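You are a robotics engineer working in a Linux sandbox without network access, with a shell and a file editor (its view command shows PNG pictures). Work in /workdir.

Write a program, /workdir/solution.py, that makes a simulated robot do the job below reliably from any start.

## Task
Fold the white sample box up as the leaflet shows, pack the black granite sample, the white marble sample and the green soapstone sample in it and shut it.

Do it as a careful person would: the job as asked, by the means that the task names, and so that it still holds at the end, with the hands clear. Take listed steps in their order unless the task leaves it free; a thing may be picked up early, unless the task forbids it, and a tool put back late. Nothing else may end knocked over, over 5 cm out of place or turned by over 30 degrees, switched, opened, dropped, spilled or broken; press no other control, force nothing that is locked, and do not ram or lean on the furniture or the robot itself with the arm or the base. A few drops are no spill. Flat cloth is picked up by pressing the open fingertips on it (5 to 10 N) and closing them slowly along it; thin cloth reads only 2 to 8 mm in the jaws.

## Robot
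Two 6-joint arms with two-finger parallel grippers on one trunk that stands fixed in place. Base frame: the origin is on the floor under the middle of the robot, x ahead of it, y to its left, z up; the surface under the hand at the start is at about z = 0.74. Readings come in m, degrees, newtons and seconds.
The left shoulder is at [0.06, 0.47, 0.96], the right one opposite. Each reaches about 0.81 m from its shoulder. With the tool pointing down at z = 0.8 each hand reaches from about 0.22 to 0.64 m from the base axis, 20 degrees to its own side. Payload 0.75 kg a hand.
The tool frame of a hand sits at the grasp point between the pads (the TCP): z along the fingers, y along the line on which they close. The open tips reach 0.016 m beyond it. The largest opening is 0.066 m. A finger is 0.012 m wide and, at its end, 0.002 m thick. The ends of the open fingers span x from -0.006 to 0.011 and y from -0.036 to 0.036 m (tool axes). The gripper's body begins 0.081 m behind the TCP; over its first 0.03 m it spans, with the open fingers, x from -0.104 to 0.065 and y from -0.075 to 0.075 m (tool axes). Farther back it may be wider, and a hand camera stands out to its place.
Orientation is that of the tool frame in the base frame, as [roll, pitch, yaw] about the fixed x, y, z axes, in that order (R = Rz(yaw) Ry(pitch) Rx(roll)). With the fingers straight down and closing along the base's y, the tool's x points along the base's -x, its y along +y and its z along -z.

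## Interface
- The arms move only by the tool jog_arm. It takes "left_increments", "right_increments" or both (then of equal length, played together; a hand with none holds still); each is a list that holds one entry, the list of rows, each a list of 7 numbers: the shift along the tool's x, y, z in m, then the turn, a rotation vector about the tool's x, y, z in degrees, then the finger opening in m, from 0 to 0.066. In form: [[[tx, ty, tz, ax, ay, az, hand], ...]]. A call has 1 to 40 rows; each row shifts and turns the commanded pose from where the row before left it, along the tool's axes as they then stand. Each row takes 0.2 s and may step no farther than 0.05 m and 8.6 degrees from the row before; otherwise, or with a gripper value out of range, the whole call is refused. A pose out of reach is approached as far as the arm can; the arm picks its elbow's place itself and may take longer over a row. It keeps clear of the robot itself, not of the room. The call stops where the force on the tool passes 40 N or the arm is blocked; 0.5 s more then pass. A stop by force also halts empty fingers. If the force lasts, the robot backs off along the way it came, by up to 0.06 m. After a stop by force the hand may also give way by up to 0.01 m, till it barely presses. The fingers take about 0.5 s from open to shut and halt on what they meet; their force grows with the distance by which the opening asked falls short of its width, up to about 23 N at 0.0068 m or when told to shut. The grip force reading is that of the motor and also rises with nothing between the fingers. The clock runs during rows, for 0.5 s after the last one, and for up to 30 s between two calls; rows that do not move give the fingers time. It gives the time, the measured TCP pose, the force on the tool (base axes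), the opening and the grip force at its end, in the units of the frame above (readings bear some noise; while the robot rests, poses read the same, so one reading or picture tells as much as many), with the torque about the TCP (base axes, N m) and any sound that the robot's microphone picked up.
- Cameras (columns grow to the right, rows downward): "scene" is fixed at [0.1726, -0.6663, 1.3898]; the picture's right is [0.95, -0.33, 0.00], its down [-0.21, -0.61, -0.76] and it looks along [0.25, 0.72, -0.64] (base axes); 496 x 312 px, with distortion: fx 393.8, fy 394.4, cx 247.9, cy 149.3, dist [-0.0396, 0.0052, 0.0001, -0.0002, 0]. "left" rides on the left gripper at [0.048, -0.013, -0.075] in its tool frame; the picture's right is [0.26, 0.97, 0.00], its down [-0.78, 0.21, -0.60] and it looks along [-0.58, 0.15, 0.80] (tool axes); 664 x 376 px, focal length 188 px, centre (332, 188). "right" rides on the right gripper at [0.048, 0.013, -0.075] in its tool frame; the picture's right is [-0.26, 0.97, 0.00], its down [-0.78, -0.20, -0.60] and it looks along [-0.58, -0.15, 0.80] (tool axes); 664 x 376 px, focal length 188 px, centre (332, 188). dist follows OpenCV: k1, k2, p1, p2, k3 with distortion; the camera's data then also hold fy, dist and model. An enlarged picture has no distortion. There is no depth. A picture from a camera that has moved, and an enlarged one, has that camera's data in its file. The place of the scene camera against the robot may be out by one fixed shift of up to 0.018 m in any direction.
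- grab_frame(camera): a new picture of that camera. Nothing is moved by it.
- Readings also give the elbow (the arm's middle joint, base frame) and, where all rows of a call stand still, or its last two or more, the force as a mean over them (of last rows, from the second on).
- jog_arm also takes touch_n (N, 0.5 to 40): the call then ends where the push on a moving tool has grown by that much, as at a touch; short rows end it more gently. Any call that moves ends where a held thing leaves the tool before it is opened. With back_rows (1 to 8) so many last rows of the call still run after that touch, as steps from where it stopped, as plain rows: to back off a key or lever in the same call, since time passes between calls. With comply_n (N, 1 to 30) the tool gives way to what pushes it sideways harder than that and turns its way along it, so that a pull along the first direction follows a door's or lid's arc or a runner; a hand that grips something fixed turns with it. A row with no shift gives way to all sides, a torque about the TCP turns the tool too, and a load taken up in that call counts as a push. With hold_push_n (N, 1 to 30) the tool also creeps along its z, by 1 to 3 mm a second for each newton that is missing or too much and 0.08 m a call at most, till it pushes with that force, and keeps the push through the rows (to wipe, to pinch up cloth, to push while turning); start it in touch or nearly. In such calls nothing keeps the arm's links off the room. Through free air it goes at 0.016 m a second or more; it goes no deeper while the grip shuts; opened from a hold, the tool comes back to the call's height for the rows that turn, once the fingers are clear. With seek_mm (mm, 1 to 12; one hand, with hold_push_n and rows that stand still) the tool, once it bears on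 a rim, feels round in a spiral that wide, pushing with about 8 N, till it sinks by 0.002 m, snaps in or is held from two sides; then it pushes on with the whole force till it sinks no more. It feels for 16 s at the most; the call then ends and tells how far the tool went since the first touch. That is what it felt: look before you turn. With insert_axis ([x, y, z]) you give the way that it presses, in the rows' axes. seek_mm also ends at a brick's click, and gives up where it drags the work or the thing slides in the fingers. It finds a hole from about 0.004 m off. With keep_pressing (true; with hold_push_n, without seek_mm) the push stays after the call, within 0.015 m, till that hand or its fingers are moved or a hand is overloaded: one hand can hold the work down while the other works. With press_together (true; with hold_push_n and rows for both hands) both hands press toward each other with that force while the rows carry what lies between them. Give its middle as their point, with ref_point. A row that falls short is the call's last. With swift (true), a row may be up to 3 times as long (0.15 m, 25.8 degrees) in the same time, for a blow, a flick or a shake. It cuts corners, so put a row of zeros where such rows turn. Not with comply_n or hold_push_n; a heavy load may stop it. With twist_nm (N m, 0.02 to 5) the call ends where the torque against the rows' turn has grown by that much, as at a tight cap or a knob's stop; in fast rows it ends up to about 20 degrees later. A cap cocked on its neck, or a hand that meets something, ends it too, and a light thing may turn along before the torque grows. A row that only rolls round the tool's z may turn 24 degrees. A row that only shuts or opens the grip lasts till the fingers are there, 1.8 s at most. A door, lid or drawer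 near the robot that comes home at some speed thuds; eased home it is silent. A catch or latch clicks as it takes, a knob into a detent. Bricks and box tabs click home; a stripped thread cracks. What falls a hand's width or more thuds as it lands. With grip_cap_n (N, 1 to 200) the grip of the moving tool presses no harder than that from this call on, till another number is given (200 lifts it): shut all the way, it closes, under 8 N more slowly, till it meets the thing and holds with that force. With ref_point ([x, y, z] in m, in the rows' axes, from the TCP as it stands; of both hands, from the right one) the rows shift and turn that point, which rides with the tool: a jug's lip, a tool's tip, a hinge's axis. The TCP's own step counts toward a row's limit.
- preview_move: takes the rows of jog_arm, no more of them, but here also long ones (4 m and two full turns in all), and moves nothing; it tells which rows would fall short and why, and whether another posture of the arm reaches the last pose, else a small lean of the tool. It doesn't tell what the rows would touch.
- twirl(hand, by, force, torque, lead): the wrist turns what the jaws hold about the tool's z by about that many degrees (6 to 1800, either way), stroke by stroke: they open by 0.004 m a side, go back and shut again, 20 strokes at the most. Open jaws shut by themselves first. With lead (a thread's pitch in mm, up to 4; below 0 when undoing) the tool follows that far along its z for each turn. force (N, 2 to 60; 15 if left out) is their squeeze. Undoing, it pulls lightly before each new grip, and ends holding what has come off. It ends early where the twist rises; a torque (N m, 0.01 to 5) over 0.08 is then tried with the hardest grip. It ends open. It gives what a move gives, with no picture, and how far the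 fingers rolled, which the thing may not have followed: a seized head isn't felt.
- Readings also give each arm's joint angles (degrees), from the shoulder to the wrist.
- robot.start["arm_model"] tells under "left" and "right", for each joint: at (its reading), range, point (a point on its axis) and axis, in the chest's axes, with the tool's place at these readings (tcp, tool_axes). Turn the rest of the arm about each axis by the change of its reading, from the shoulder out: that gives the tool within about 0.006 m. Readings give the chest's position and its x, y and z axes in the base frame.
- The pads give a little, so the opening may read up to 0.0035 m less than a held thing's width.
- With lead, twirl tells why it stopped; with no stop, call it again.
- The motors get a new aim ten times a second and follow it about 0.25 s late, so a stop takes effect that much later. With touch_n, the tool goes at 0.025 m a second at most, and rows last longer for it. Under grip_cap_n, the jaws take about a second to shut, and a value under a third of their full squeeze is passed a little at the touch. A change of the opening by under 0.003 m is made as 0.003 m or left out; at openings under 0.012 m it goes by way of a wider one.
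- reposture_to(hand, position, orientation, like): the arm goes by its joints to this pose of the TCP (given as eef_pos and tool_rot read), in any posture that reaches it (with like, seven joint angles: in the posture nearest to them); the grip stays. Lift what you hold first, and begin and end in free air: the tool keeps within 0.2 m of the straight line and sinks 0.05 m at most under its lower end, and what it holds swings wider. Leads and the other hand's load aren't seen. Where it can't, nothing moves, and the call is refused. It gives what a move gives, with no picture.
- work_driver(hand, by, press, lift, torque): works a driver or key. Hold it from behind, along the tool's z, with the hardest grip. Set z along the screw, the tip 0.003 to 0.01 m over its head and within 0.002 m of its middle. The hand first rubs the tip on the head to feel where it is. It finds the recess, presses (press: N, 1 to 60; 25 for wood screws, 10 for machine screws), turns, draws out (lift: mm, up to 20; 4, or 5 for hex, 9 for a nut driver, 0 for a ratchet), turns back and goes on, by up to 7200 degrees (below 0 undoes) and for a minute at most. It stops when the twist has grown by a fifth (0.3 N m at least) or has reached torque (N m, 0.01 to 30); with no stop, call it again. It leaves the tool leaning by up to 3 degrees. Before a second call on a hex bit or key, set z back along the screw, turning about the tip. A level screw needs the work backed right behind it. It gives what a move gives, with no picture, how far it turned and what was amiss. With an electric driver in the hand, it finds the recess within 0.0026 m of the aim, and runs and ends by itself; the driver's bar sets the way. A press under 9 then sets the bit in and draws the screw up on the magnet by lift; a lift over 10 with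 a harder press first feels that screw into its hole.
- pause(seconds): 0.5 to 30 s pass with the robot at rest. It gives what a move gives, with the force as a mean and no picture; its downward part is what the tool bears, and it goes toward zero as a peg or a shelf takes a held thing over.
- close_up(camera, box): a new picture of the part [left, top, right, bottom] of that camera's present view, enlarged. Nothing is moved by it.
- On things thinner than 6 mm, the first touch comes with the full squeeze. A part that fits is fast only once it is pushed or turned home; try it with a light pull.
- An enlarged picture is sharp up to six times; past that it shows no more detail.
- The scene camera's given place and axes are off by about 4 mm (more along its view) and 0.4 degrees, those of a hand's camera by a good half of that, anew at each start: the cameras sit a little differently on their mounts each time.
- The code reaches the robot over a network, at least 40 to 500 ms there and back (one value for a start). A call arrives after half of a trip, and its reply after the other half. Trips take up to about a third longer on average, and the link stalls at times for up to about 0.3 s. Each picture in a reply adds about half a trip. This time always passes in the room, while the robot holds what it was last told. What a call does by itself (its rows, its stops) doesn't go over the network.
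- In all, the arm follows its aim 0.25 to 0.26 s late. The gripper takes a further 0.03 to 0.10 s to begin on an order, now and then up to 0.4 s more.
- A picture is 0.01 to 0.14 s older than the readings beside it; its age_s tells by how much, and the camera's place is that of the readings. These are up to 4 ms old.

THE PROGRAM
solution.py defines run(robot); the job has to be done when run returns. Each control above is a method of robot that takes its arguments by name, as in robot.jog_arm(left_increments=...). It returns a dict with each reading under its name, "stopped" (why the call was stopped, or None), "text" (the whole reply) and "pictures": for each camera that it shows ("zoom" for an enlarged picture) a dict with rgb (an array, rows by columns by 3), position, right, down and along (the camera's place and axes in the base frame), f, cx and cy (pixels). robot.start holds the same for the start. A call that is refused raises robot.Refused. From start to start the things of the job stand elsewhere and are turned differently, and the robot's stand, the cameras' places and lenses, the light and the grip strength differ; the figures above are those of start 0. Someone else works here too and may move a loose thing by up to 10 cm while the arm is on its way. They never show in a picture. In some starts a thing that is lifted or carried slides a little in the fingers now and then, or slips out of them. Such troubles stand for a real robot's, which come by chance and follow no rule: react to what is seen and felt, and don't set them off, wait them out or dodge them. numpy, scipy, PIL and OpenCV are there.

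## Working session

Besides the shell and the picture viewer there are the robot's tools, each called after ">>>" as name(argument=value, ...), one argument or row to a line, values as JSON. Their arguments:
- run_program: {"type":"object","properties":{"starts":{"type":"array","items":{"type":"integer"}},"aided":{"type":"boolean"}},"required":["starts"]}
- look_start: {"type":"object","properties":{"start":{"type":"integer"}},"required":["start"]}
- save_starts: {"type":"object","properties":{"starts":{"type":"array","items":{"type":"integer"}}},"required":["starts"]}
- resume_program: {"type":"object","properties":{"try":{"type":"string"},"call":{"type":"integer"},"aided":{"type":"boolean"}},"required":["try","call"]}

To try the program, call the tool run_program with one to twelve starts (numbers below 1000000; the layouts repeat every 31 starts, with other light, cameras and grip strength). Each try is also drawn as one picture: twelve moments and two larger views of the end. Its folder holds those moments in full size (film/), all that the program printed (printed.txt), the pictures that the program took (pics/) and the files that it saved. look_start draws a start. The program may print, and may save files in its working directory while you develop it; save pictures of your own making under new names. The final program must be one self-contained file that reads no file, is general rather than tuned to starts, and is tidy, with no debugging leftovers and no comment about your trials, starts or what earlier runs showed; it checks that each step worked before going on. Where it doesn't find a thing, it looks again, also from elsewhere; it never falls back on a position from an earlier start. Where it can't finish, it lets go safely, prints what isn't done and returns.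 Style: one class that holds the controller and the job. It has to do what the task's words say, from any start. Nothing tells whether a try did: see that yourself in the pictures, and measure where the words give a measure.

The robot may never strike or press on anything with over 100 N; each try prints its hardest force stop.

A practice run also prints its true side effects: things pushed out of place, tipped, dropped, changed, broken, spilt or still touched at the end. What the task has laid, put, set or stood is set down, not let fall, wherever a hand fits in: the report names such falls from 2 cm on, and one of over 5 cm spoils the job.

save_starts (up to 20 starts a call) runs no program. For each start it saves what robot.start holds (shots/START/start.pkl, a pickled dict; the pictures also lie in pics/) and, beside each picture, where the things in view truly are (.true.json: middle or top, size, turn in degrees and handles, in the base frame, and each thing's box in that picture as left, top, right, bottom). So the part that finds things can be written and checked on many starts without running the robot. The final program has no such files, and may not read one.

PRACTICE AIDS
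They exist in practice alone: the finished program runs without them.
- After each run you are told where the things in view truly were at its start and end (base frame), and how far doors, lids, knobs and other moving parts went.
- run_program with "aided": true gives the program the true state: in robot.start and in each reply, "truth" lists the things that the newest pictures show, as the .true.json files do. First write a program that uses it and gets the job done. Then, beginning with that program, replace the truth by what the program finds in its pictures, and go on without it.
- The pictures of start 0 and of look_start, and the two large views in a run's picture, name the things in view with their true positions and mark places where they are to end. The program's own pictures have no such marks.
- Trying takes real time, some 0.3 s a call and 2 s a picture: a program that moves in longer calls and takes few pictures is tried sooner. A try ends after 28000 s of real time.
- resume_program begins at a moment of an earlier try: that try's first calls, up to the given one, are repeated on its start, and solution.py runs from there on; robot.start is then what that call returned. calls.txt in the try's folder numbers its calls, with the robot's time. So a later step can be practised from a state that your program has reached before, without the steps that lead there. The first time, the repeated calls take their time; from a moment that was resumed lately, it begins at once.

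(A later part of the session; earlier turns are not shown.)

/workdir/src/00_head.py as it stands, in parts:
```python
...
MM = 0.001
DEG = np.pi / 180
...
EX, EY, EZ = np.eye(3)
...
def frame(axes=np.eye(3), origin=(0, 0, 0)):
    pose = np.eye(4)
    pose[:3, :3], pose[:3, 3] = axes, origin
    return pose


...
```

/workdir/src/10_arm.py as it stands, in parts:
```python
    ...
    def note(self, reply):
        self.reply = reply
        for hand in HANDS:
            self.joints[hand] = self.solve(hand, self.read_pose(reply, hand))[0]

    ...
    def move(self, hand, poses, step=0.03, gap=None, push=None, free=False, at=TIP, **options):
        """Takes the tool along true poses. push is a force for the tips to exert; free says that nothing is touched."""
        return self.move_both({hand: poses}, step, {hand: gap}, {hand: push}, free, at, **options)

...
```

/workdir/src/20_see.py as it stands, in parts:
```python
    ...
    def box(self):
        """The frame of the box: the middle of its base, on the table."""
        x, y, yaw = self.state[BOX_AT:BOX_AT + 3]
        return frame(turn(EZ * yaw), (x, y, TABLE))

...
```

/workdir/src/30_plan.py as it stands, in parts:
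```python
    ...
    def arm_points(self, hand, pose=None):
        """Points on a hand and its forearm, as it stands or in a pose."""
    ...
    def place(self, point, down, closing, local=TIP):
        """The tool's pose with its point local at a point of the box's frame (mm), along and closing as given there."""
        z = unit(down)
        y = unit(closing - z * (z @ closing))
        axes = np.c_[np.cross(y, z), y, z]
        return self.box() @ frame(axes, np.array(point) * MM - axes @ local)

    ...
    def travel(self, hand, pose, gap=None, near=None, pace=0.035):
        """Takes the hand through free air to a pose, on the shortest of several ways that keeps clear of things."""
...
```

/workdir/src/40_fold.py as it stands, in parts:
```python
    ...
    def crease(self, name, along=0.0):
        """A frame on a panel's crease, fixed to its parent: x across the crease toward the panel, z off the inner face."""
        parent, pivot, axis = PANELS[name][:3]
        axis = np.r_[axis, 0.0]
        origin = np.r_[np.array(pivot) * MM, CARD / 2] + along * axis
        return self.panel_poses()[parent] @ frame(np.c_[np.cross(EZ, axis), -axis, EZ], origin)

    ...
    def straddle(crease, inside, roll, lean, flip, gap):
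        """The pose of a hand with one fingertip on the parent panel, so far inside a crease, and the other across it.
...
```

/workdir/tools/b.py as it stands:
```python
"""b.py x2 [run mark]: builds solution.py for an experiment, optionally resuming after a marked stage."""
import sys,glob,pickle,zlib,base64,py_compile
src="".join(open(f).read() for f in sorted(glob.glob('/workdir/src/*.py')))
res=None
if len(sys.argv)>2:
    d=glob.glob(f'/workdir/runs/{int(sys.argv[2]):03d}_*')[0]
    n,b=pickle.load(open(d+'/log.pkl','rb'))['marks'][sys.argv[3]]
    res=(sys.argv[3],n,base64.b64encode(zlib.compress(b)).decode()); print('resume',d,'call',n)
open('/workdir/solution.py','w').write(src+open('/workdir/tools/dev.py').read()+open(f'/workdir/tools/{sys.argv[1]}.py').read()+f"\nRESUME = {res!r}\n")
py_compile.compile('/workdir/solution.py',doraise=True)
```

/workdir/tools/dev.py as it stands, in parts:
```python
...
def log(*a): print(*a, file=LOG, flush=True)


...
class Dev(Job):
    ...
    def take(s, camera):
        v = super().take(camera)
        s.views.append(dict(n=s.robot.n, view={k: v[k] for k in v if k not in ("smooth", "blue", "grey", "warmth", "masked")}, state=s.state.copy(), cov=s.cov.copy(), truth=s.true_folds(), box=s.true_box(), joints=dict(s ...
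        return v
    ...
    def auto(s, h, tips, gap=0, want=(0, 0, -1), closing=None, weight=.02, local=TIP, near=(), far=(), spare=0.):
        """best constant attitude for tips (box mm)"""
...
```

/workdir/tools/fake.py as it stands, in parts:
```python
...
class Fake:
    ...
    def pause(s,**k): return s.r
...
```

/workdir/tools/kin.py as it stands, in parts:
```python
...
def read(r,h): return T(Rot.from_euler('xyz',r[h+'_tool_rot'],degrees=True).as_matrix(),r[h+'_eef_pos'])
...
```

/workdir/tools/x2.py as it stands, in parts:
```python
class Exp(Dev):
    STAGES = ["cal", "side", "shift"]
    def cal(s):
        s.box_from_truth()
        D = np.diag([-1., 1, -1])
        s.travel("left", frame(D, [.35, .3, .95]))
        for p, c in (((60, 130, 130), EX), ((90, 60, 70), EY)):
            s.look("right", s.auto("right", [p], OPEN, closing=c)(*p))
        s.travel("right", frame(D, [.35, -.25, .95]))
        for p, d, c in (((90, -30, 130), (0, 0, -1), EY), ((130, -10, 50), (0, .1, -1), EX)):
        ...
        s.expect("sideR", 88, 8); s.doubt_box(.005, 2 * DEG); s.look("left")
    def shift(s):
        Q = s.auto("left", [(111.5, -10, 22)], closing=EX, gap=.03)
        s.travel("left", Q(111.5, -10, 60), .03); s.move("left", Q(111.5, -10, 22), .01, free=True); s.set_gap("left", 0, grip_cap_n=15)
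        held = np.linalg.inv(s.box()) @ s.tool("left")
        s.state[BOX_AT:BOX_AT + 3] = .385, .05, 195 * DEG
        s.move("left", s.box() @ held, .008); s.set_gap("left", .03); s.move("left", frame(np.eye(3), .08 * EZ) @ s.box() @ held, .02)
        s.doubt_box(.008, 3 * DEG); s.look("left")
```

```bash
cd /workdir; cat $(ls -d runs/* | tail -1)/log.txt | tail -n +7
```

```text
25 t42 settle:299 move L tip 130,-46,10 miss -1,0,1 F 3,-1,2 g61.9 
26 t43 settle:299 move L tip 130,-46,10 miss -1,0,1 F 3,-1,4 g61.9 
27 t44 lean_on:758 move L tip 130,-47,8 miss -1,-1,7 F 2,-4,23 g62.7 
      tips [10.2  2. ] 1.5 [-0.4 -9.7 -2.6]
28 t46 lean_on:758 move L tip 130,-48,6 miss -1,-2,1 F 6,-1,12 g61.9 
      tips [4.6 3.8] 0.1 [0.1 5.4 0.6]
29 t47 lean_on:758 move L tip 130,-49,5 miss -0,-3,1 F -9,6,14 g61.4 
      tips [4.9 1.8] 0.1 [ 0.5 -2.8  0.3]
30 t48 lean_on:758 move L tip 130,-49,5 miss -0,-3,1 F 8,-1,24 g61.9 
      tips [4.3 1.9] 0.0 [0.8 8.6 1.6]
31 t54 ratchet:779 set_gap L tip 128,-49,5 miss -2,-3,1 F 2,1,22 g56.2 box 444,15,162 
32 t55 lean_on:758 move L tip 128,-49,7 miss 1,-3,0 F 9,-1,26 g56.2 sideR=5 
      tips [4.3 5.6] 7.5 [ 0.8 10.   2. ]
33 t60 ratchet:782 set_gap L tip 128,-49,7 miss 1,-3,1 F 8,-0,26 g55.4 
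34 t65 lean_on:758 move L tip 119,-47,18 miss -2,-1,-3 F 16,-1,30 g45.0 sideR=8 box 444,15,161 
      tips [ 4.8 28.9] 0.1 [ 1.   6.3 -0.2]
35 t66 lean_on:758 move L tip 123,-48,21 miss 2,-2,1 F -0,0,-2 g52.5 box 445,15,161 !! stopped in row 1 (left hand): the force on the tool passed its limit at 43 N (the readings are from after the stop); the commanded pose is now the measured one
      tips [ 5.9 35.3] 0.2 [0.8 0.3 0.1]
36 t70 lean_on:758 move L tip 129,-49,6 miss 1,-3,1 F -4,-1,6 g57.2 box 446,14,161 
      tips [4.3 3.3] 0.1 [-0.7  1.4  0.5]
37 t76 ratchet:789 set_gap L tip 131,-47,7 miss 3,-1,2 F -0,-0,8 g38.0 sideR=9 box 450,14,162 
38 t81 lean_on:758 move L tip 115,-42,19 miss 0,3,4 F 20,-5,31 g37.2 sideR=42 box 461,9,163 
      tips [ 8.2 28.2] 10.5 [ 1.2  7.4 -2.4]
39 t82 lean_on:758 move L tip 115,-43,19 miss -4,3,1 F -10,5,5 g48.1 sideR=17 
      tips [ 5.2 31.9] 0.0 [-0.7  2.2  0.1]
40 t87 lean_on:758 move L tip 122,-48,6 miss -2,-2,1 F -6,2,4 g49.1 sideR=15 
      tips [5.1 3.7] 0.0 [-0.4  1.2  0.2]
41 t92 ratchet:789 set_gap L tip 123,-48,7 miss -1,-2,2 F -2,-1,8 g37.4 sideR=17 box 459,11,164 
42 t97 lean_on:758 move L tip 113,-46,19 miss -1,-1,4 F 22,-7,32 g37.4 sideR=53 box 464,12,166 
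      tips [ 7.5 27.9] 12.9 [ 2.7  6.4 -0.6]
43 t98 lean_on:758 move L tip 113,-46,20 miss -6,-1,1 F -11,4,6 g48.6 sideR=23 box 465,12,166 
      tips [ 5.3 32.4] 0.2 [-1.9  0.6 -0.5]
44 t103 lean_on:758 move L tip 120,-48,6 miss -4,-2,1 F -9,3,3 g49.9 
      tips [4.6 3. ] 1.6 [-0.2  1.2  0.4]
45 t108 ratchet:789 set_gap L tip 122,-49,8 miss -3,-3,3 F -3,-0,7 g34.8 sideR=25 box 462,14,167 
46 t113 lean_on:758 move L tip 111,-49,16 miss -2,-3,2 F 22,-7,30 g36.9 sideR=61 box 468,15,169 
      tips [ 5.2 25.3] 12.2 [ 3.7  6.1 -0.8]
47 t114 lean_on:758 move L tip 112,-49,19 miss -6,-3,1 F 3,-1,0 g42.9 sideR=29 box 470,13,169 !! stopped in row 2 (left hand): the force on the tool passed its limit at 40 N (the readings are from after the stop); the commanded pose is now the measured one
      tips [ 6.3 30.1] 0.1 [ 0.1 -0.6  0.1]
48 t119 lean_on:758 move L tip 121,-51,6 miss -3,-6,1 F -8,1,3 g49.4 box 469,14,169 
      tips [4.8 4. ] 1.2 [-0.4  1.   0.1]
49 t124 ratchet:789 set_gap L tip 122,-51,8 miss -2,-5,4 F -6,-1,8 g32.5 sideR=30 front earR=4 box 465,16,170 
50 t129 lean_on:758 move L tip 111,-50,16 miss -1,-5,3 F 22,-9,30 g35.9 sideR=62 front earR=15 box 475,20,175 
      tips [ 5.5 25.4] 13.6 [ 6.5  7.1 -1.7]
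51 t130 lean_on:758 move L tip 112,-49,19 miss -6,-4,1 F -2,0,-4 g44.5 sideR=31 front earR=3 box 477,18,175 !! stopped in row 2 (left hand): the force on the tool passed its limit at 42 N (the readings are from after the stop); the commanded pose is now the measured one
      tips [ 6.1 31.3] 0.1 [-0.6  0.3  1.4]
52 t134 lean_on:758 move L tip 120,-52,6 miss -4,-6,1 F -8,2,4 g48.1 box 477,19,175 
      tips [4.7 3.6] 1.2 [-0.7  1.4  0.3]
53 t136 ratchet:789 set_gap L tip 121,-52,6 miss -2,-6,1 F -4,-0,4 g31.2 sideR=35 front earR=9 box 461,11,169 
54 t141 lean_on:758 move L tip 102,-53,7 miss -9,-8,-6 F 8,-0,20 g3.4 front=-1 sideR=116 front earR=4 box 457,10,168 
      tips [5.3 7.2] 10.2 [0.5 4.3 1.4]
55 t142 ratchet:797 set_gap L tip 102,-53,7 miss -10,-8,-6 F -3,3,18 g2.3 sideR=120 
56 t149 lean_on:758 move L tip 107,-51,7 miss -4,-5,2 F 13,-6,13 g2.3 sideR=117 front earL=1 box 449,6,165 
      tips [5.6 6.7] 28.8 [1.9 3.3 2.2]
57 t153 lean_on:758 move L tip 108,-51,7 miss -3,-5,2 F -5,-1,2 g2.3 front=2 back=-2 lid=-1 sideR=89 box 449,5,165 tilt2 
      tips [5.2 5.2] 28.9 [-1.5 -1.2  0.8]
58 t154 ratchet:800 set_gap L tip 111,-46,6 miss -0,-0,1 F -6,2,-0 g30.4 back=-0 lid=0 sideR=66 front earR=3 box 449,5,165 
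59 t156 ratchet:801 move L tip 112,-46,62 miss 1,0,-3 F -1,-0,-5 g30.4 
60 t156 side:950 look left 
   seen 120 82 [449.7   4.8 164.8] {'sideR': 68}
61 t158 _run_module_as_main:203 _run_code 
  auto left room 54 z [  0.   0. -10.] y [10.  0.  0.]
62 t160 shift:953 travel L tip 115,-10,57 miss 4,0,-3 F 9,-8,1 g30.4 
63 t162 shift:953 move L tip 113,-10,24 miss 1,-0,2 F 1,-0,5 g30.4 front=1 sideR=28 box 469,-1,165 
64 t164 shift:953 set_gap L tip 111,-11,21 miss -0,-1,-1 F -3,3,3 g0.0 sideR=34 box 472,-2,165 
65 t168 shift:956 move L tip 108,-10,21 miss -4,0,-1 F -2,8,-3 g0.0 sideR=33 box 413,32,185 
66 t169 shift:956 set_gap L tip 109,-11,21 miss -3,0,-1 F -4,10,-3 g29.9 sideR=31 box 398,35,188 
67 t171 shift:956 move L tip 112,-11,99 miss 0,-0,-2 F -1,5,-4 g29.9 sideR=49 box 396,36,188 
68 t171 shift:957 look left 
   seen 165 114 [387.6  32.1 187.4] {'sideR': 67}
69 t173 _run_module_as_main:203 _run_code 
```

```bash
cd /workdir
python3 - <<'E'
s=open('tools/x2.py').read()
a=s.index('    def shift'); 
s=s[:a].replace('"shift"]','"gauge"]')+'''    def gauge(s):
        h = "left"
        P = s.auto("right", [(-20, 10, 3)], far=s.arm_points("left", s.place((80, -10, 20), (0, 0, -1), EX)))
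        s.travel("right", P(-20, 10, 15), gap=0)
        s.move("right", P(-20, 10, 3), .004, push=-20 * EZ)
        C = s.crease("sideR", .0)
        s.travel(h, s.straddle(C, .004, 0, 10, 1, .034) @ frame(np.eye(3), -.06 * EZ), .034)
        s.move(h, s.straddle(C, .004, 0, 10, 1, .034) @ frame(np.eye(3), -.004 * EZ), .01)
        for g in (22, 18, 14, 10, 6, 10, 14, 18, 30):
            s.move(h, s.straddle(C, .002, 0, 10, 1, g * MM) @ frame(np.eye(3), -.004 * EZ), .01, gap=g * MM, grip_cap_n=200); log("     grip", s.reply["left_grip_force"])
        s.move(h, s.straddle(C, .004, 0, 10, 1, .034) @ frame(np.eye(3), -.06 * EZ), .02)
        pt = lambda a, r=36, off=4.5: (111.5 + r * np.cos(a * DEG) + off * np.sin(a * DEG), 0, 1.5 + r * np.sin(a * DEG) - off * np.cos(a * DEG))
        Q = lambda *p: s.place(p, (-.1, .15, -1), EX)
        inward = -s.box()[:3, 0]
        s.move(h, [Q(150, 0, 65), Q(*pt(45))], .02, gap=0)
        for top, wait in ((120, 0), (120, 0), (120, 20), (140, 0), (160, 0)):
            s.move("right", P(-20, 10, 3), .004, push=-20 * EZ - 5 * inward)
            s.move(h, [Q(*pt(a)) for a in range(60, 110, 10)], .008, push=5 * inward)
            s.move(h, [Q(*pt(a)) for a in range(110, top + 1, 10)], .008, push=5 * (inward * np.sin(top * DEG) + EZ * np.cos(top * DEG)))
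            if wait: s.note(s.robot.pause(seconds=wait))
            s.move(h, [Q(*pt(a)) for a in range(top, 44, -15)], .015)
            s.move("right", P(-20, 10, 3), .004, push=-20 * EZ)
        s.note(s.robot.pause(seconds=20)); s.move(h, Q(150, 0, 80)); s.take(h)
'''
open('tools/x2.py','w').write(s)
E
python3 tools/b.py x2 20 side
```

```text
resume /workdir/runs/020_start26 call 61
```

>>> resume_program(
  try="020_start26",
  call=61,
  aided=true,
)

```text
start 26: the program ran to its end; ended at 269 s after 45 calls; force stops 3, the hardest at 43 N; side effects: sample box is still touched; picture: runs/021_start26/film.png
truly, at the start (base frame, m): white sample box middle [0.445, 0.015, 0.741], turned 162.0 degrees; black granite sample middle [0.326, 0.271, 0.749], turned -24.0 degrees; white sample box inside top [0.444, 0.013, 0.743], turned 162.0 degrees; white marble sample middle [0.517, 0.353, 0.749], turned 175.0 degrees; green soapstone sample middle [0.361, -0.307, 0.749], turned -71.0 degrees; white sample box right front ear middle [0.348, 0.149, 0.741], turned to -0.0 degrees (shut 90.0, open 0.0); white sample box right back ear middle [0.288, -0.032, 0.741], turned to 0.0 degrees (shut 90.0, open 0.0); white sample box back wall middle [0.415, -0.075, 0.741], turned to -0.0 degrees (shut 90.0, open 0.0); white sample box right lid wing middle [0.268, -0.122, 0.741], turned to 0.0 degrees (shut 90.0, open 0.0); white sample box lid middle [0.387, -0.159, 0.741], turned to -0.0 degrees (shut 90.0, open 0.0); white sample box inner wall middle [0.491, 0.153, 0.741], turned to 0.0 degrees (shut 90.0, open 0.0); white sample box wall top middle [0.483, 0.129, 0.741], turned to -0.0 degrees (shut 90.0, open 0.0); white sample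 box front wall middle [0.475, 0.104, 0.741], turned to -0.0 degrees (shut 90.0, open 0.0); white sample box right side middle [0.317, 0.057, 0.741], turned to 0.0 degrees (shut 90.0, open 0.0); white sample box lid flap middle [0.36, -0.239, 0.741], turned to 0.0 degrees (shut 90.0, open 0.0); white sample box left lid wing middle [0.503, -0.201, 0.741], turned to 0.0 degrees (shut 90.0, open 0.0)
truly, at the end (base frame, m): white sample box middle [0.452, 0.007, 0.741], turned 166.0 degrees; black granite sample middle [0.326, 0.271, 0.749], turned -24.0 degrees; white sample box inside top [0.451, 0.005, 0.743], turned 166.0 degrees; white marble sample middle [0.517, 0.353, 0.749], turned 175.0 degrees; green soapstone sample middle [0.36, -0.31, 0.749], turned -73.0 degrees; white sample box back wall middle [0.428, -0.085, 0.742], turned to 0.0 degrees (shut 90.0, open 0.0); white sample box right side middle [0.341, 0.035, 0.764], turned to 82.8 degrees (shut 90.0, open 0.0); white sample box left side middle [0.582, -0.027, 0.741], turned to 0.0 degrees (shut 90.0, open 0.0); white sample box front wall middle [0.475, 0.098, 0.742], turned to 0.0 degrees (shut 90.0, open 0.0); white sample box right back ear middle [0.313, -0.054, 0.763], turned to -11.0 degrees (shut 90.0, open 0.0); white sample box left back ear middle [0.558, -0.117, 0.742], turned to 0.3 degrees (shut 90.0, open 0.0); white sample box wall top middle [0.482, 0.123, 0.742], turned to -0.1 degrees (shut 90.0, open 0.0); white sample box left front ear middle [0.606, 0.067, 0.742], turned to 1.2 degrees (shut 90.0, open 0.0); white sample box lid middle [0.406, -0.171, 0.742], turned to -0.0 degrees (shut 90.0, open 0.0); white sample box inner wall middle [0.488, 0.147, 0.742], turned to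 0.3 degrees (shut 90.0, open 0.0); white sample box left lid wing middle [0.526, -0.205, 0.742], turned to 0.0 degrees (shut 90.0, open 0.0)
truly, parts that move: white sample box right front ear turns from 90 (shut) to 0 (open) degrees: -0 at the start, -23.6 to 14.6 on the way, -11 at the end; white sample box right back ear turns from 90 (shut) to 0 (open) degrees: 0 at the start, -23.5 to 0 on the way, -11 at the end; white sample box back wall turns from 90 (shut) to 0 (open) degrees: -0 at the start, -2 to 0.3 on the way, 0 at the end; white sample box right lid wing turns from 90 (shut) to 0 (open) degrees: 0 at the start, 0 to 0 on the way, 0 at the end; white sample box lid turns from 90 (shut) to 0 (open) degrees: -0 at the start, -1.1 to 0.1 on the way, -0 at the end; white sample box inner wall turns from 90 (shut) to 0 (open) degrees: 0 at the start, 0 to 0.7 on the way, 0.3 at the end; white sample box wall top turns from 90 (shut) to 0 (open) degrees: -0 at the start, -0.1 to 0.4 on the way, -0.1 at the end; white sample box front wall turns from 90 (shut) to 0 (open) degrees: -0 at the start, -1.3 to 1.8 on the way, 0 at the end
MARK gauge 106
```

```bash
cd /workdir; cat $(ls -d runs/* | tail -1)/log.txt | sed 's/gauge:[0-9]* move//'
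```

```text
  auto right room 3 z [ 2.9 -4.4 -8.5] y [ 1.8 -8.5  5. ]
62 t161 gauge:954 travel R tip -16,10,11 miss 4,0,-4 F 10,13,3 g0.0 front=1 sideR=66 front earR=3 front earL=1 box 449,5,165 
63 t163  R tip -18,14,2 miss 2,4,-1 F 9,6,28 g0.0 
64 t165 gauge:957 travel L tip 128,-6,60 miss 3,-0,-3 F 9,-6,1 g34.3 
65 t167  L tip 124,4,8 miss -0,1,1 F 7,-6,3 g34.3 
66 t169  L tip 121,4,8 miss 1,1,0 F 8,-6,3 g22.4 sideR=63 box 450,5,165 
     grip 0.0
67 t170  L tip 119,5,9 miss 1,1,1 F 6,-3,3 g18.5 
     grip 0.1
68 t172  L tip 117,4,10 miss 0,1,2 F 7,-6,2 g12.2 sideR=70 
     grip 1.0
69 t173  L tip 114,4,9 miss -0,1,1 F 8,-5,2 g8.8 sideR=76 
     grip 0.4
70 t174  L tip 112,4,9 miss -1,0,1 F 8,-6,3 g5.2 sideR=81 box 450,6,165 
     grip 0.5
71 t176  L tip 114,2,6 miss -1,-1,-1 F -8,5,-5 g9.4 sideR=75 
     grip 0.8
72 t177  L tip 117,2,8 miss 0,-1,0 F -10,5,-4 g13.5 sideR=69 
     grip 3.8
73 t178  L tip 119,3,6 miss 0,-1,-1 F -9,6,-4 g17.9 sideR=65 
     grip 0.7
74 t180  L tip 124,3,6 miss -0,-1,-2 F -9,6,-6 g29.9 
     grip 0.3
75 t181  L tip 127,-8,60 miss 2,-2,-3 F -6,5,-5 g29.9 
76 t183  L tip 140,0,24 miss -0,0,1 F 7,-5,2 g0.0 
77 t184  R tip -19,14,3 miss 1,4,-0 F 4,10,24 g0.0 
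78 t187  L tip 97,-6,40 miss -13,-6,2 F 8,-3,2 g0.0 sideR=111 
79 t188  L tip 88,-6,36 miss -10,-6,1 F 11,-5,4 g0.0 front=0 sideR=126 front earR=1 
80 t190  L tip 142,-2,20 miss 2,-2,-3 F -0,-1,3 g0.0 sideR=70 
81 t191  R tip -19,14,2 miss 1,4,-1 F 8,7,28 g0.0 
82 t192  R tip -19,14,2 miss 1,4,-1 F -5,-2,24 g0.0 
83 t195  L tip 97,-6,40 miss -12,-6,3 F 11,-6,3 g0.0 sideR=111 
84 t196  L tip 88,-6,36 miss -9,-6,1 F 11,-5,3 g0.0 sideR=126 
85 t198  L tip 142,-1,21 miss 2,-1,-3 F 1,-1,2 g0.0 sideR=71 
86 t199  R tip -19,14,2 miss 1,4,-1 F 9,8,27 g0.0 
87 t200  R tip -19,14,2 miss 1,4,-1 F -6,-5,24 g0.0 
88 t202  L tip 96,-7,41 miss -14,-7,3 F 11,-6,2 g0.0 sideR=112 
89 t204  L tip 86,-7,36 miss -11,-7,1 F 11,-4,3 g0.0 sideR=128 
90 t225 _run_code:88 gauge sideR=130 
91 t227  L tip 142,-2,20 miss 2,-2,-4 F -4,2,1 g0.0 sideR=77 
92 t228  R tip -19,13,2 miss 1,3,-1 F 6,1,27 g0.0 
93 t229  R tip -19,14,2 miss 1,4,-1 F -11,-8,25 g0.0 
94 t231  L tip 95,-8,41 miss -15,-8,3 F 10,-6,1 g0.0 sideR=114 
95 t233  L tip 83,-6,28 miss -3,-6,-0 F 13,-8,7 g0.0 sideR=138 front earR=-6 back earR=-6 
96 t235  L tip 139,-2,25 miss 1,-2,-2 F -8,5,-5 g0.0 sideR=79 front earR=-0 back earR=-0 
97 t236  R tip -19,13,2 miss 1,3,-1 F 12,12,27 g0.0 
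98 t237  R tip -19,13,2 miss 1,3,-1 F 3,8,27 g0.0 
99 t239  L tip 95,-7,41 miss -15,-7,3 F 10,-6,3 g0.0 sideR=114 
100 t242  L tip 84,-3,21 miss 5,-3,3 F 19,-12,17 g0.0 sideR=146 front earR=-24 back earR=-24 
101 t244  L tip 136,-2,27 miss 0,-2,-2 F -8,6,-4 g0.0 sideR=83 front earR=-11 back earR=-11 
102 t245  R tip -19,13,2 miss 1,3,-1 F 4,3,29 g0.0 
103 t266 _run_code:88 gauge box 452,7,166 
104 t268  L tip 152,-2,78 miss 2,-2,-2 F -7,7,-4 g0.0 
105 t268 _run_code:88 gauge left 
106 t269 _run_module_as_main:203 _run_code 
```

```bash
cd /workdir; ls; wc -l src/* tools/*
```

```text
__pycache__
pics
runs
shots
solution.py
src
start0
tools
view
  129 src/00_head.py
  175 src/10_arm.py
  267 src/20_see.py
  153 src/30_plan.py
   78 src/40_fold.py
   19 tools/a1.py
   39 tools/a2.py
   39 tools/a3.py
   10 tools/b.py
    2 tools/b.sh
  120 tools/dev.py
   27 tools/e1.py
   26 tools/e2.py
   30 tools/e3.py
   27 tools/fake.py
   36 tools/kin.py
   15 tools/mont.py
   28 tools/r1.py
   80 tools/vis.py
   39 tools/x1.py
   51 tools/x2.py
 1390 total
```

```bash
cd /workdir; cat src/00_head.py src/10_arm.py
```

```text
"""Folds a roll-end mailer box from its flat blank, packs three stone samples in it and shuts it."""

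import cv2
import numpy as np
from scipy.spatial.transform import Rotation

MM = 0.001
DEG = np.pi / 180
TABLE = 0.74
CARD = 3 * MM
HANDS = ("left", "right")
EX, EY, EZ = np.eye(3)

# The arms: links, joint stiffness (N m / rad) and the half width of each joint's friction band.
MIRROR = {"left": -1.0, "right": 1.0}
UPPER_ARM, UPPER_ARM_BEND, FOREARM, WRIST_TO_TCP = 0.30585, 11.23 * DEG, 0.3, 0.1998
JOINTS = [0, 1, 3, 4, 5, 6]
STIFFNESS = np.array([60.0, 280.0, 230.0, 15.0, 40.0, 10.0])
FRICTION_BAND = np.array([0.3, 0.7, 0.45, 0.2, 0.15, 0.3]) * DEG
OPEN = 0.066
TIP = np.array([4.5, 0.0, 16.0]) * MM
MOUNT = {"left": ([47.7, -12.65, -75.0], [-31.16, -24.0, 72.44]),
         "right": ([47.7, 12.65, -75.0], [-25.68, -33.39, 100.79])}

# The shape of a hand in its tool frame, in mm: blocks by their corners, and a finger by its
# half width and its thickness at several distances from its end. The robot's own body is a slab.
HAND_BLOCKS = (((-20, -75, -106), (30, 75, -76)), ((30, -34, -95), (65, 34, -69)),
               ((-106, -22, -145), (-20, 22, -97)), ((-32, -36, -220), (36, 36, -100)))
FINGER = ((0, 5, 2), (20, 12, 10), (40, 19, 19), (58, 28, 25), (74, 30, 25))
BODY_FRONT, BODY_TOP = 0.185, 0.87

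# The blank in mm, lying flat: x along the box, y toward the lid. R is the side at +x, L the side at -x.
# Each panel: parent, a point of its crease, the crease's axis, its outline and which edges of that are not cut.
PANELS = {
    "base": (None, (0, 0), (1, 0), [(-111.5, -71.5), (111.5, -71.5), (111.5, 71.5), (-111.5, 71.5)], (0, 1, 2, 3)),
    "front": ("base", (0, -71.5), (-1, 0),
              [(-111.5, -71.5), (111.5, -71.5), (113, -76), (113, -116.5), (-113, -116.5), (-113, -76)], (0, 3)),
    "top": ("front", (0, -116.5), (-1, 0),
            [(-108.6, -116.5), (108.6, -116.5), (108.6, -123.4), (-108.6, -123.4)], (0, 2)),
    "inner": ("top", (0, -123.4), (-1, 0),
              [(-108.6, -123.4), (108.6, -123.4), (106, -166.5), (79, -166.5), (77, -169.5), (46, -169.5),
               (44, -166.5), (-44, -166.5), (-46, -169.5), (-77, -169.5), (-79, -166.5), (-106, -166.5)], (0,)),
    "back": ("base", (0, 71.5), (1, 0), [(-111.5, 71.5), (111.5, 71.5), (111.5, 116.6), (-111.5, 116.6)], (0, 2)),
    "lid": ("back", (0, 116.6), (1, 0),
            [(-107.3, 116.6), (107.3, 116.6), (107.3, 249.8), (-107.3, 249.8)], (0, 1, 2, 3)),
    "flap": ("lid", (0, 249.8), (1, 0), [(-102.3, 249.8), (102.3, 249.8), (90.8, 286.3), (-90.8, 286.3)], (0,)),
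}
for _end, _s in (("R", 1), ("L", -1)):
    for _name, _parent, _pivot, _axis, _outline, _uncut in (
            ("side", "base", (111.5, 0), (0, -_s),
             [(111.5, 68.2), (111.5, -68.2), (156.6, -68.2), (156.6, 68.2)], (0, 1, 3)),
            ("front ear", "side" + _end, (135, -68.2), (-1, 0),
             [(114.9, -68.2), (154.8, -68.2), (154.8, -105.5), (144.8, -126), (114.9, -126)], (0,)),
            ("back ear", "side" + _end, (135, 68.2), (1, 0),
             [(114.9, 68.2), (154.8, 68.2), (154.8, 100.5), (145, 119.5), (114.9, 119.5)], (0,)),
            ("wing", "lid", (107.3, 183), (0, -_s),
             [(107.3, 242.7), (107.3, 122.5), (114.5, 124), (120.3, 128), (127, 135), (135, 147), (143.7, 163),
              (143.7, 228)], (0,))):
        PANELS[_name + _end] = (_parent, (_s * _pivot[0], _pivot[1]), _axis,
                                [(_s * x, y) for x, y in _outline], _uncut)
NAMES = list(PANELS)
SLOT = (43.5, 80.0, -67.7, -62.7)

# Where the estimated quantities lie in the state vector.
ARM_AT = {"left": 0, "right": 15}     # six joint offsets, camera shift, camera turn, shift of the stand
SCENE_AT, SHAKE_AT, BOX_AT, FOLD_AT = 30, 36, 42, 45
STATE_SIZE = FOLD_AT + len(NAMES)


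def turn(vector):
    """The rotation matrix of a rotation vector."""
    return cv2.Rodrigues(np.array(vector, float))[0]


def turn_vector(matrix):
    return Rotation.from_matrix(matrix).as_rotvec()


def frame(axes=np.eye(3), origin=(0, 0, 0)):
    pose = np.eye(4)
    pose[:3, :3], pose[:3, 3] = axes, origin
    return pose


def carry(pose, points):
    """Points given in a frame, in that frame's parent."""
    return np.asarray(points) @ pose[:3, :3].T + pose[:3, 3]


def unit(vector):
    return np.asarray(vector, float) / (np.linalg.norm(vector, axis=-1, keepdims=True) + 1e-12)


def between(a, b, share):
    """The pose a share of the way from a to b."""
    return frame(a[:3, :3] @ turn(share * turn_vector(a[:3, :3].T @ b[:3, :3])),
                 a[:3, 3] + share * (b[:3, 3] - a[:3, 3]))


def sample(image, pixels):
    return cv2.remap(image, pixels[..., 0].astype("f4"), pixels[..., 1].astype("f4"), cv2.INTER_LINEAR,
                     borderMode=cv2.BORDER_REPLICATE)


class Job:
    """The controller of both arms, the estimate of the box, and the steps of the job."""

    def __init__(self, robot):
        self.robot = robot
        start = robot.start
        self.shoulder = {h: np.array(start["arm_model"][h]["point"][1]) + start["chest position"] for h in HANDS}
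        self.limits = np.array(start["arm_model"]["left"]["range"])[JOINTS] * DEG
        self.state = np.zeros(STATE_SIZE)
        arm = [1.5 * DEG] * 6 + [3 * MM] * 3 + [0.3 * DEG] * 3 + [1 * MM] * 3
        self.cov = np.diag(np.square(2 * arm + [10 * MM] * 3 + [0.4 * DEG] * 3 + [0] * (STATE_SIZE - SHAKE_AT)))
        self.joints, self.reply = {}, None
        self.note(start)
        self.command = {h: self.read_pose(start, h) for h in HANDS}
        self.gap = {h: OPEN for h in HANDS}
        self.heading = {h: np.zeros(6) for h in HANDS}
        self.goal = {h: self.joints[h].copy() for h in HANDS}
        self.load = {h: np.zeros(6) for h in HANDS}
        self.band = {h: np.c_[np.zeros(6), FRICTION_BAND] for h in HANDS}
        self.band_cov = {h: np.array([np.diag([(0.4 * DEG) ** 2, (0.4 * w) ** 2]) for w in FRICTION_BAND])
                         for h in HANDS}
        self.seen_at = {h: self.joints[h].copy() for h in HANDS}
        self.edges, self.skin = self.model_edges(), self.model_skin()
        self.leaflet = None

    # ---------------------------------------------------------------- the arms

    def chain(self, hand, q):
        """The tool's pose at these joint angles, with a point on each joint's axis and the axis."""
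        s = MIRROR[hand]
        waist = turn(EZ * s * q[0])
        fore = waist @ turn(EY * (q[1] + q[2] - np.pi / 2))
        rolled = fore @ turn(EX * s * q[3])
        last = rolled @ turn(EY * q[4]) @ turn(EX * s * q[5])
        shoulder = self.shoulder[hand]
        elbow = shoulder + UPPER_ARM * (waist @ turn(EY * (q[1] + UPPER_ARM_BEND)))[:, 2]
        wrist = elbow + FOREARM * fore[:, 0]
        pose = frame(np.c_[-last[:, 2], last[:, 1], last[:, 0]], wrist + WRIST_TO_TCP * last[:, 0])
        return (pose, np.array([shoulder, shoulder, elbow, wrist, wrist, wrist]),
                np.array([s * EZ, waist[:, 1], waist[:, 1], s * fore[:, 0], rolled[:, 1], s * last[:, 0]]))

    def solve(self, hand, poses):
        """The joint angles of one or many tool poses, and by how much they keep inside the joints' ranges."""
        s = MIRROR[hand]
        wrist = poses[..., :3, 3] - WRIST_TO_TCP * poses[..., :3, 2] - self.shoulder[hand]
        azimuth = np.arctan2(wrist[..., 1], wrist[..., 0])
        out, up = np.hypot(wrist[..., 0], wrist[..., 1]), wrist[..., 2]
        span = np.hypot(out, up)
        rise = np.arctan2(up, out)
        at_shoulder = np.arccos(np.clip((span ** 2 + UPPER_ARM ** 2 - FOREARM ** 2) / (2 * span * UPPER_ARM), -1, 1))
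        at_wrist = np.arccos(np.clip((span ** 2 + FOREARM ** 2 - UPPER_ARM ** 2) / (2 * span * FOREARM), -1, 1))
        lean, dip = np.pi / 2 - rise - at_shoulder - UPPER_ARM_BEND, at_wrist - rise
        ca, sa, cd, sd = np.cos(azimuth), np.sin(azimuth), np.cos(dip), np.sin(dip)
        fore = np.stack([np.stack([ca * cd, sa * cd, -sd], -1), np.stack([-sa, ca, 0 * ca], -1),
                         np.stack([ca * sd, sa * sd, cd], -1)], -2)
        m = fore @ poses[..., :3, :3]
        q = np.stack([s * azimuth, lean, dip - lean + np.pi / 2, s * np.arctan2(m[..., 1, 2], -m[..., 2, 2]),
                      np.arccos(np.clip(m[..., 0, 2], -1, 1)), s * np.arctan2(m[..., 0, 1], -m[..., 0, 0])], -1)
        room = np.minimum(q - self.limits[:, 0], self.limits[:, 1] - q).min(-1)
        return q, np.minimum(room, np.minimum(at_shoulder + at_wrist - 12 * DEG, q[..., 4] - 12 * DEG))

    @staticmethod
    def read_pose(reply, hand):
        return frame(Rotation.from_euler("xyz", reply[hand + "_tool_rot"], degrees=True).as_matrix(),
                     reply[hand + "_eef_pos"])

    def note(self, reply):
        self.reply = reply
        for hand in HANDS:
            self.joints[hand] = self.solve(hand, self.read_pose(reply, hand))[0]

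    def true_chain(self, hand, q=None):
        """As chain, for the joint readings q, corrected by what the pictures have shown."""
        own = self.state[ARM_AT[hand]:]
        pose, points, axes = self.chain(hand, (self.joints[hand] if q is None else q) + own[:6])
        pose[:3, 3] += own[12:15]
        return pose, points + own[12:15], axes

    def tool(self, hand):
        return self.true_chain(hand)[0]

    def readings_for(self, hand, poses):
        """The joint readings at which the tool truly has these poses, and the room left in the joints."""
        own = self.state[ARM_AT[hand]:]
        shifted = np.array(poses)
        shifted[..., :3, 3] -= own[12:15]
        q, room = self.solve(hand, shifted)
        return q - own[:6], room

    def force(self, hand):
        return np.array(self.reply[hand + "_wrist_force"])

    def opening(self, hand):
        return self.reply[hand + "_finger_gap"]

    def waypoints(self, hand, poses, step, push=None, at=TIP):
        """Joint goals and joint loads, one per row, along true poses; the last rows are short, so as not to overshoot."""
        here = self.true_chain(hand, self.goal[hand])[0]
        path = []
        for pose in poses:
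            swing = np.linalg.norm(turn_vector(here[:3, :3].T @ pose[:3, :3]))
            length = max(np.linalg.norm(pose[:3, 3] - here[:3, 3]), swing * min(0.22, step / (2.5 * DEG)))
            count = int(np.ceil(max(length / step, swing / (6.5 * DEG), 1e-3)))
            shares = list(np.arange(1, count + 1) / count)
            if pose is poses[-1] and length / count > 6 * MM:
                shares[-1:] = [1 - 0.4 / count, 1 - 0.1 / count, 1]
            path += [between(here, pose, share) for share in shares]
            here = pose
        q, room = self.readings_for(hand, np.array(path))
        if room.min() < 0 or np.abs(np.diff(np.vstack([self.goal[hand], q]), axis=0)).max() > 60 * DEG:
            raise RuntimeError(f"the {hand} hand cannot reach along its way")
        loads = np.zeros_like(q)
        if push is not None:
            for k, angles in enumerate(q):
                pose, points, axes = self.chain(hand, angles)
                loads[k] = np.cross(axes, carry(pose, at) - points) @ push / STIFFNESS
        return list(zip(q, loads))

    def rows_for(self, hand, points, gap):
        """Rows that lead each joint by its friction band and load, so that it arrives at its goal."""
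        rows, last = [], np.where(self.load[hand] == 0, self.joints[hand], self.goal[hand])
        for q, load in points:
            moved = np.abs(q - last) > 0.04 * DEG
            self.heading[hand] = np.where(moved, np.sign(q - last), self.heading[hand])
            last = np.where(moved, q, last)
            lead = self.band[hand][:, 0] + self.heading[hand] * self.band[hand][:, 1]
            wanted = np.clip(q + lead + load, self.limits[:, 0] + DEG, self.limits[:, 1] - DEG)
            pose, before = self.chain(hand, wanted)[0], self.command[hand]
            count = int(np.ceil(max(np.linalg.norm(pose[:3, 3] - before[:3, 3]) / 0.048, 1e-3,
                                    np.linalg.norm(turn_vector(before[:3, :3].T @ pose[:3, :3])) / (8.4 * DEG))))
            for k in range(count):
                after = between(before, pose, (k + 1) / count)
                step = np.linalg.inv(self.command[hand]) @ after
                rows.append([*map(float, step[:3, 3]), *map(float, turn_vector(step[:3, :3]) / DEG), float(gap)])
                self.command[hand] = after
            self.goal[hand], self.load[hand] = q, load
        return rows

    def play(self, rows, **options):
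        """Sends rows for one or both hands. Tells whether all were played; if not, starts afresh from the readings."""
        length = max(len(r) for r in rows.values())
        rows = {h: r + [[0.0] * 6 + r[-1][6:]] * (length - len(r)) for h, r in rows.items()}
        for first in range(0, length, 40):
            reply = self.robot.jog_arm(**{h + "_increments": [r[first:first + 40]] for h, r in rows.items()},
                                       **options)
            self.note(reply)
            if reply["stopped"] or "out of reach" in reply["text"]:
                for hand in rows:
                    self.command[hand], self.goal[hand] = self.read_pose(reply, hand), self.joints[hand].copy()
                    self.load[hand] = np.zeros(6)
                return False
        return True

    def learn_friction(self, hand, before):
        """After a move through free air: how far each moving joint came to rest behind its command."""
        trail = self.solve(hand, self.command[hand])[0] - self.joints[hand]
        travel = self.joints[hand] - before
        for j in range(6):
            cov = self.band_cov[hand][j]
            cov[0, 0] += (0.004 * np.linalg.norm(travel[1:5])) ** 2 + (0.03 * DEG) ** 2
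            if travel[j] * self.heading[hand][j] > 0.15 * DEG:
                row = np.array([1.0, self.heading[hand][j]])
                gain = cov @ row / (row @ cov @ row + (0.15 * DEG) ** 2)
                self.band[hand][j] += gain * np.clip(trail[j] - row @ self.band[hand][j], -DEG, DEG)
                self.band[hand][j, 1] = max(self.band[hand][j, 1], 0.0)
                cov -= np.outer(gain, row @ cov)

    def move(self, hand, poses, step=0.03, gap=None, push=None, free=False, at=TIP, **options):
        """Takes the tool along true poses. push is a force for the tips to exert; free says that nothing is touched."""
        return self.move_both({hand: poses}, step, {hand: gap}, {hand: push}, free, at, **options)

    def move_both(self, paths, step=0.03, gaps=None, pushes=None, free=False, at=TIP, **options):
        rows, before = {}, dict(self.joints)
        points = {h: self.waypoints(h, list(np.reshape(p, (-1, 4, 4))), step, (pushes or {}).get(h), at)
                  for h, p in paths.items()}
        for hand in paths:
            if (gaps or {}).get(hand) is not None:
                self.gap[hand] = gaps[hand]
            rows[hand] = self.rows_for(hand, points[hand], self.gap[hand])
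        done = self.play(rows, **options)
        if done and free:
            for hand in paths:
                self.learn_friction(hand, before[hand])
        return done

    def miss(self, hand, pose):
        """From where the tips would be in this pose to where they are."""
        return carry(self.tool(hand), TIP) - carry(pose, TIP)

    def settle(self, hand, pose, within=1 * MM):
        """Brings the tips exactly to a pose in free air."""
        for _ in range(3):
            if np.linalg.norm(self.miss(hand, pose)) < within:
                break
            self.move(hand, pose, 0.006, free=True)

    def set_gap(self, hand, gap, **options):
        self.gap[hand] = gap
        return self.play({hand: [[0.0] * 6 + [float(gap)]]}, **options)
```

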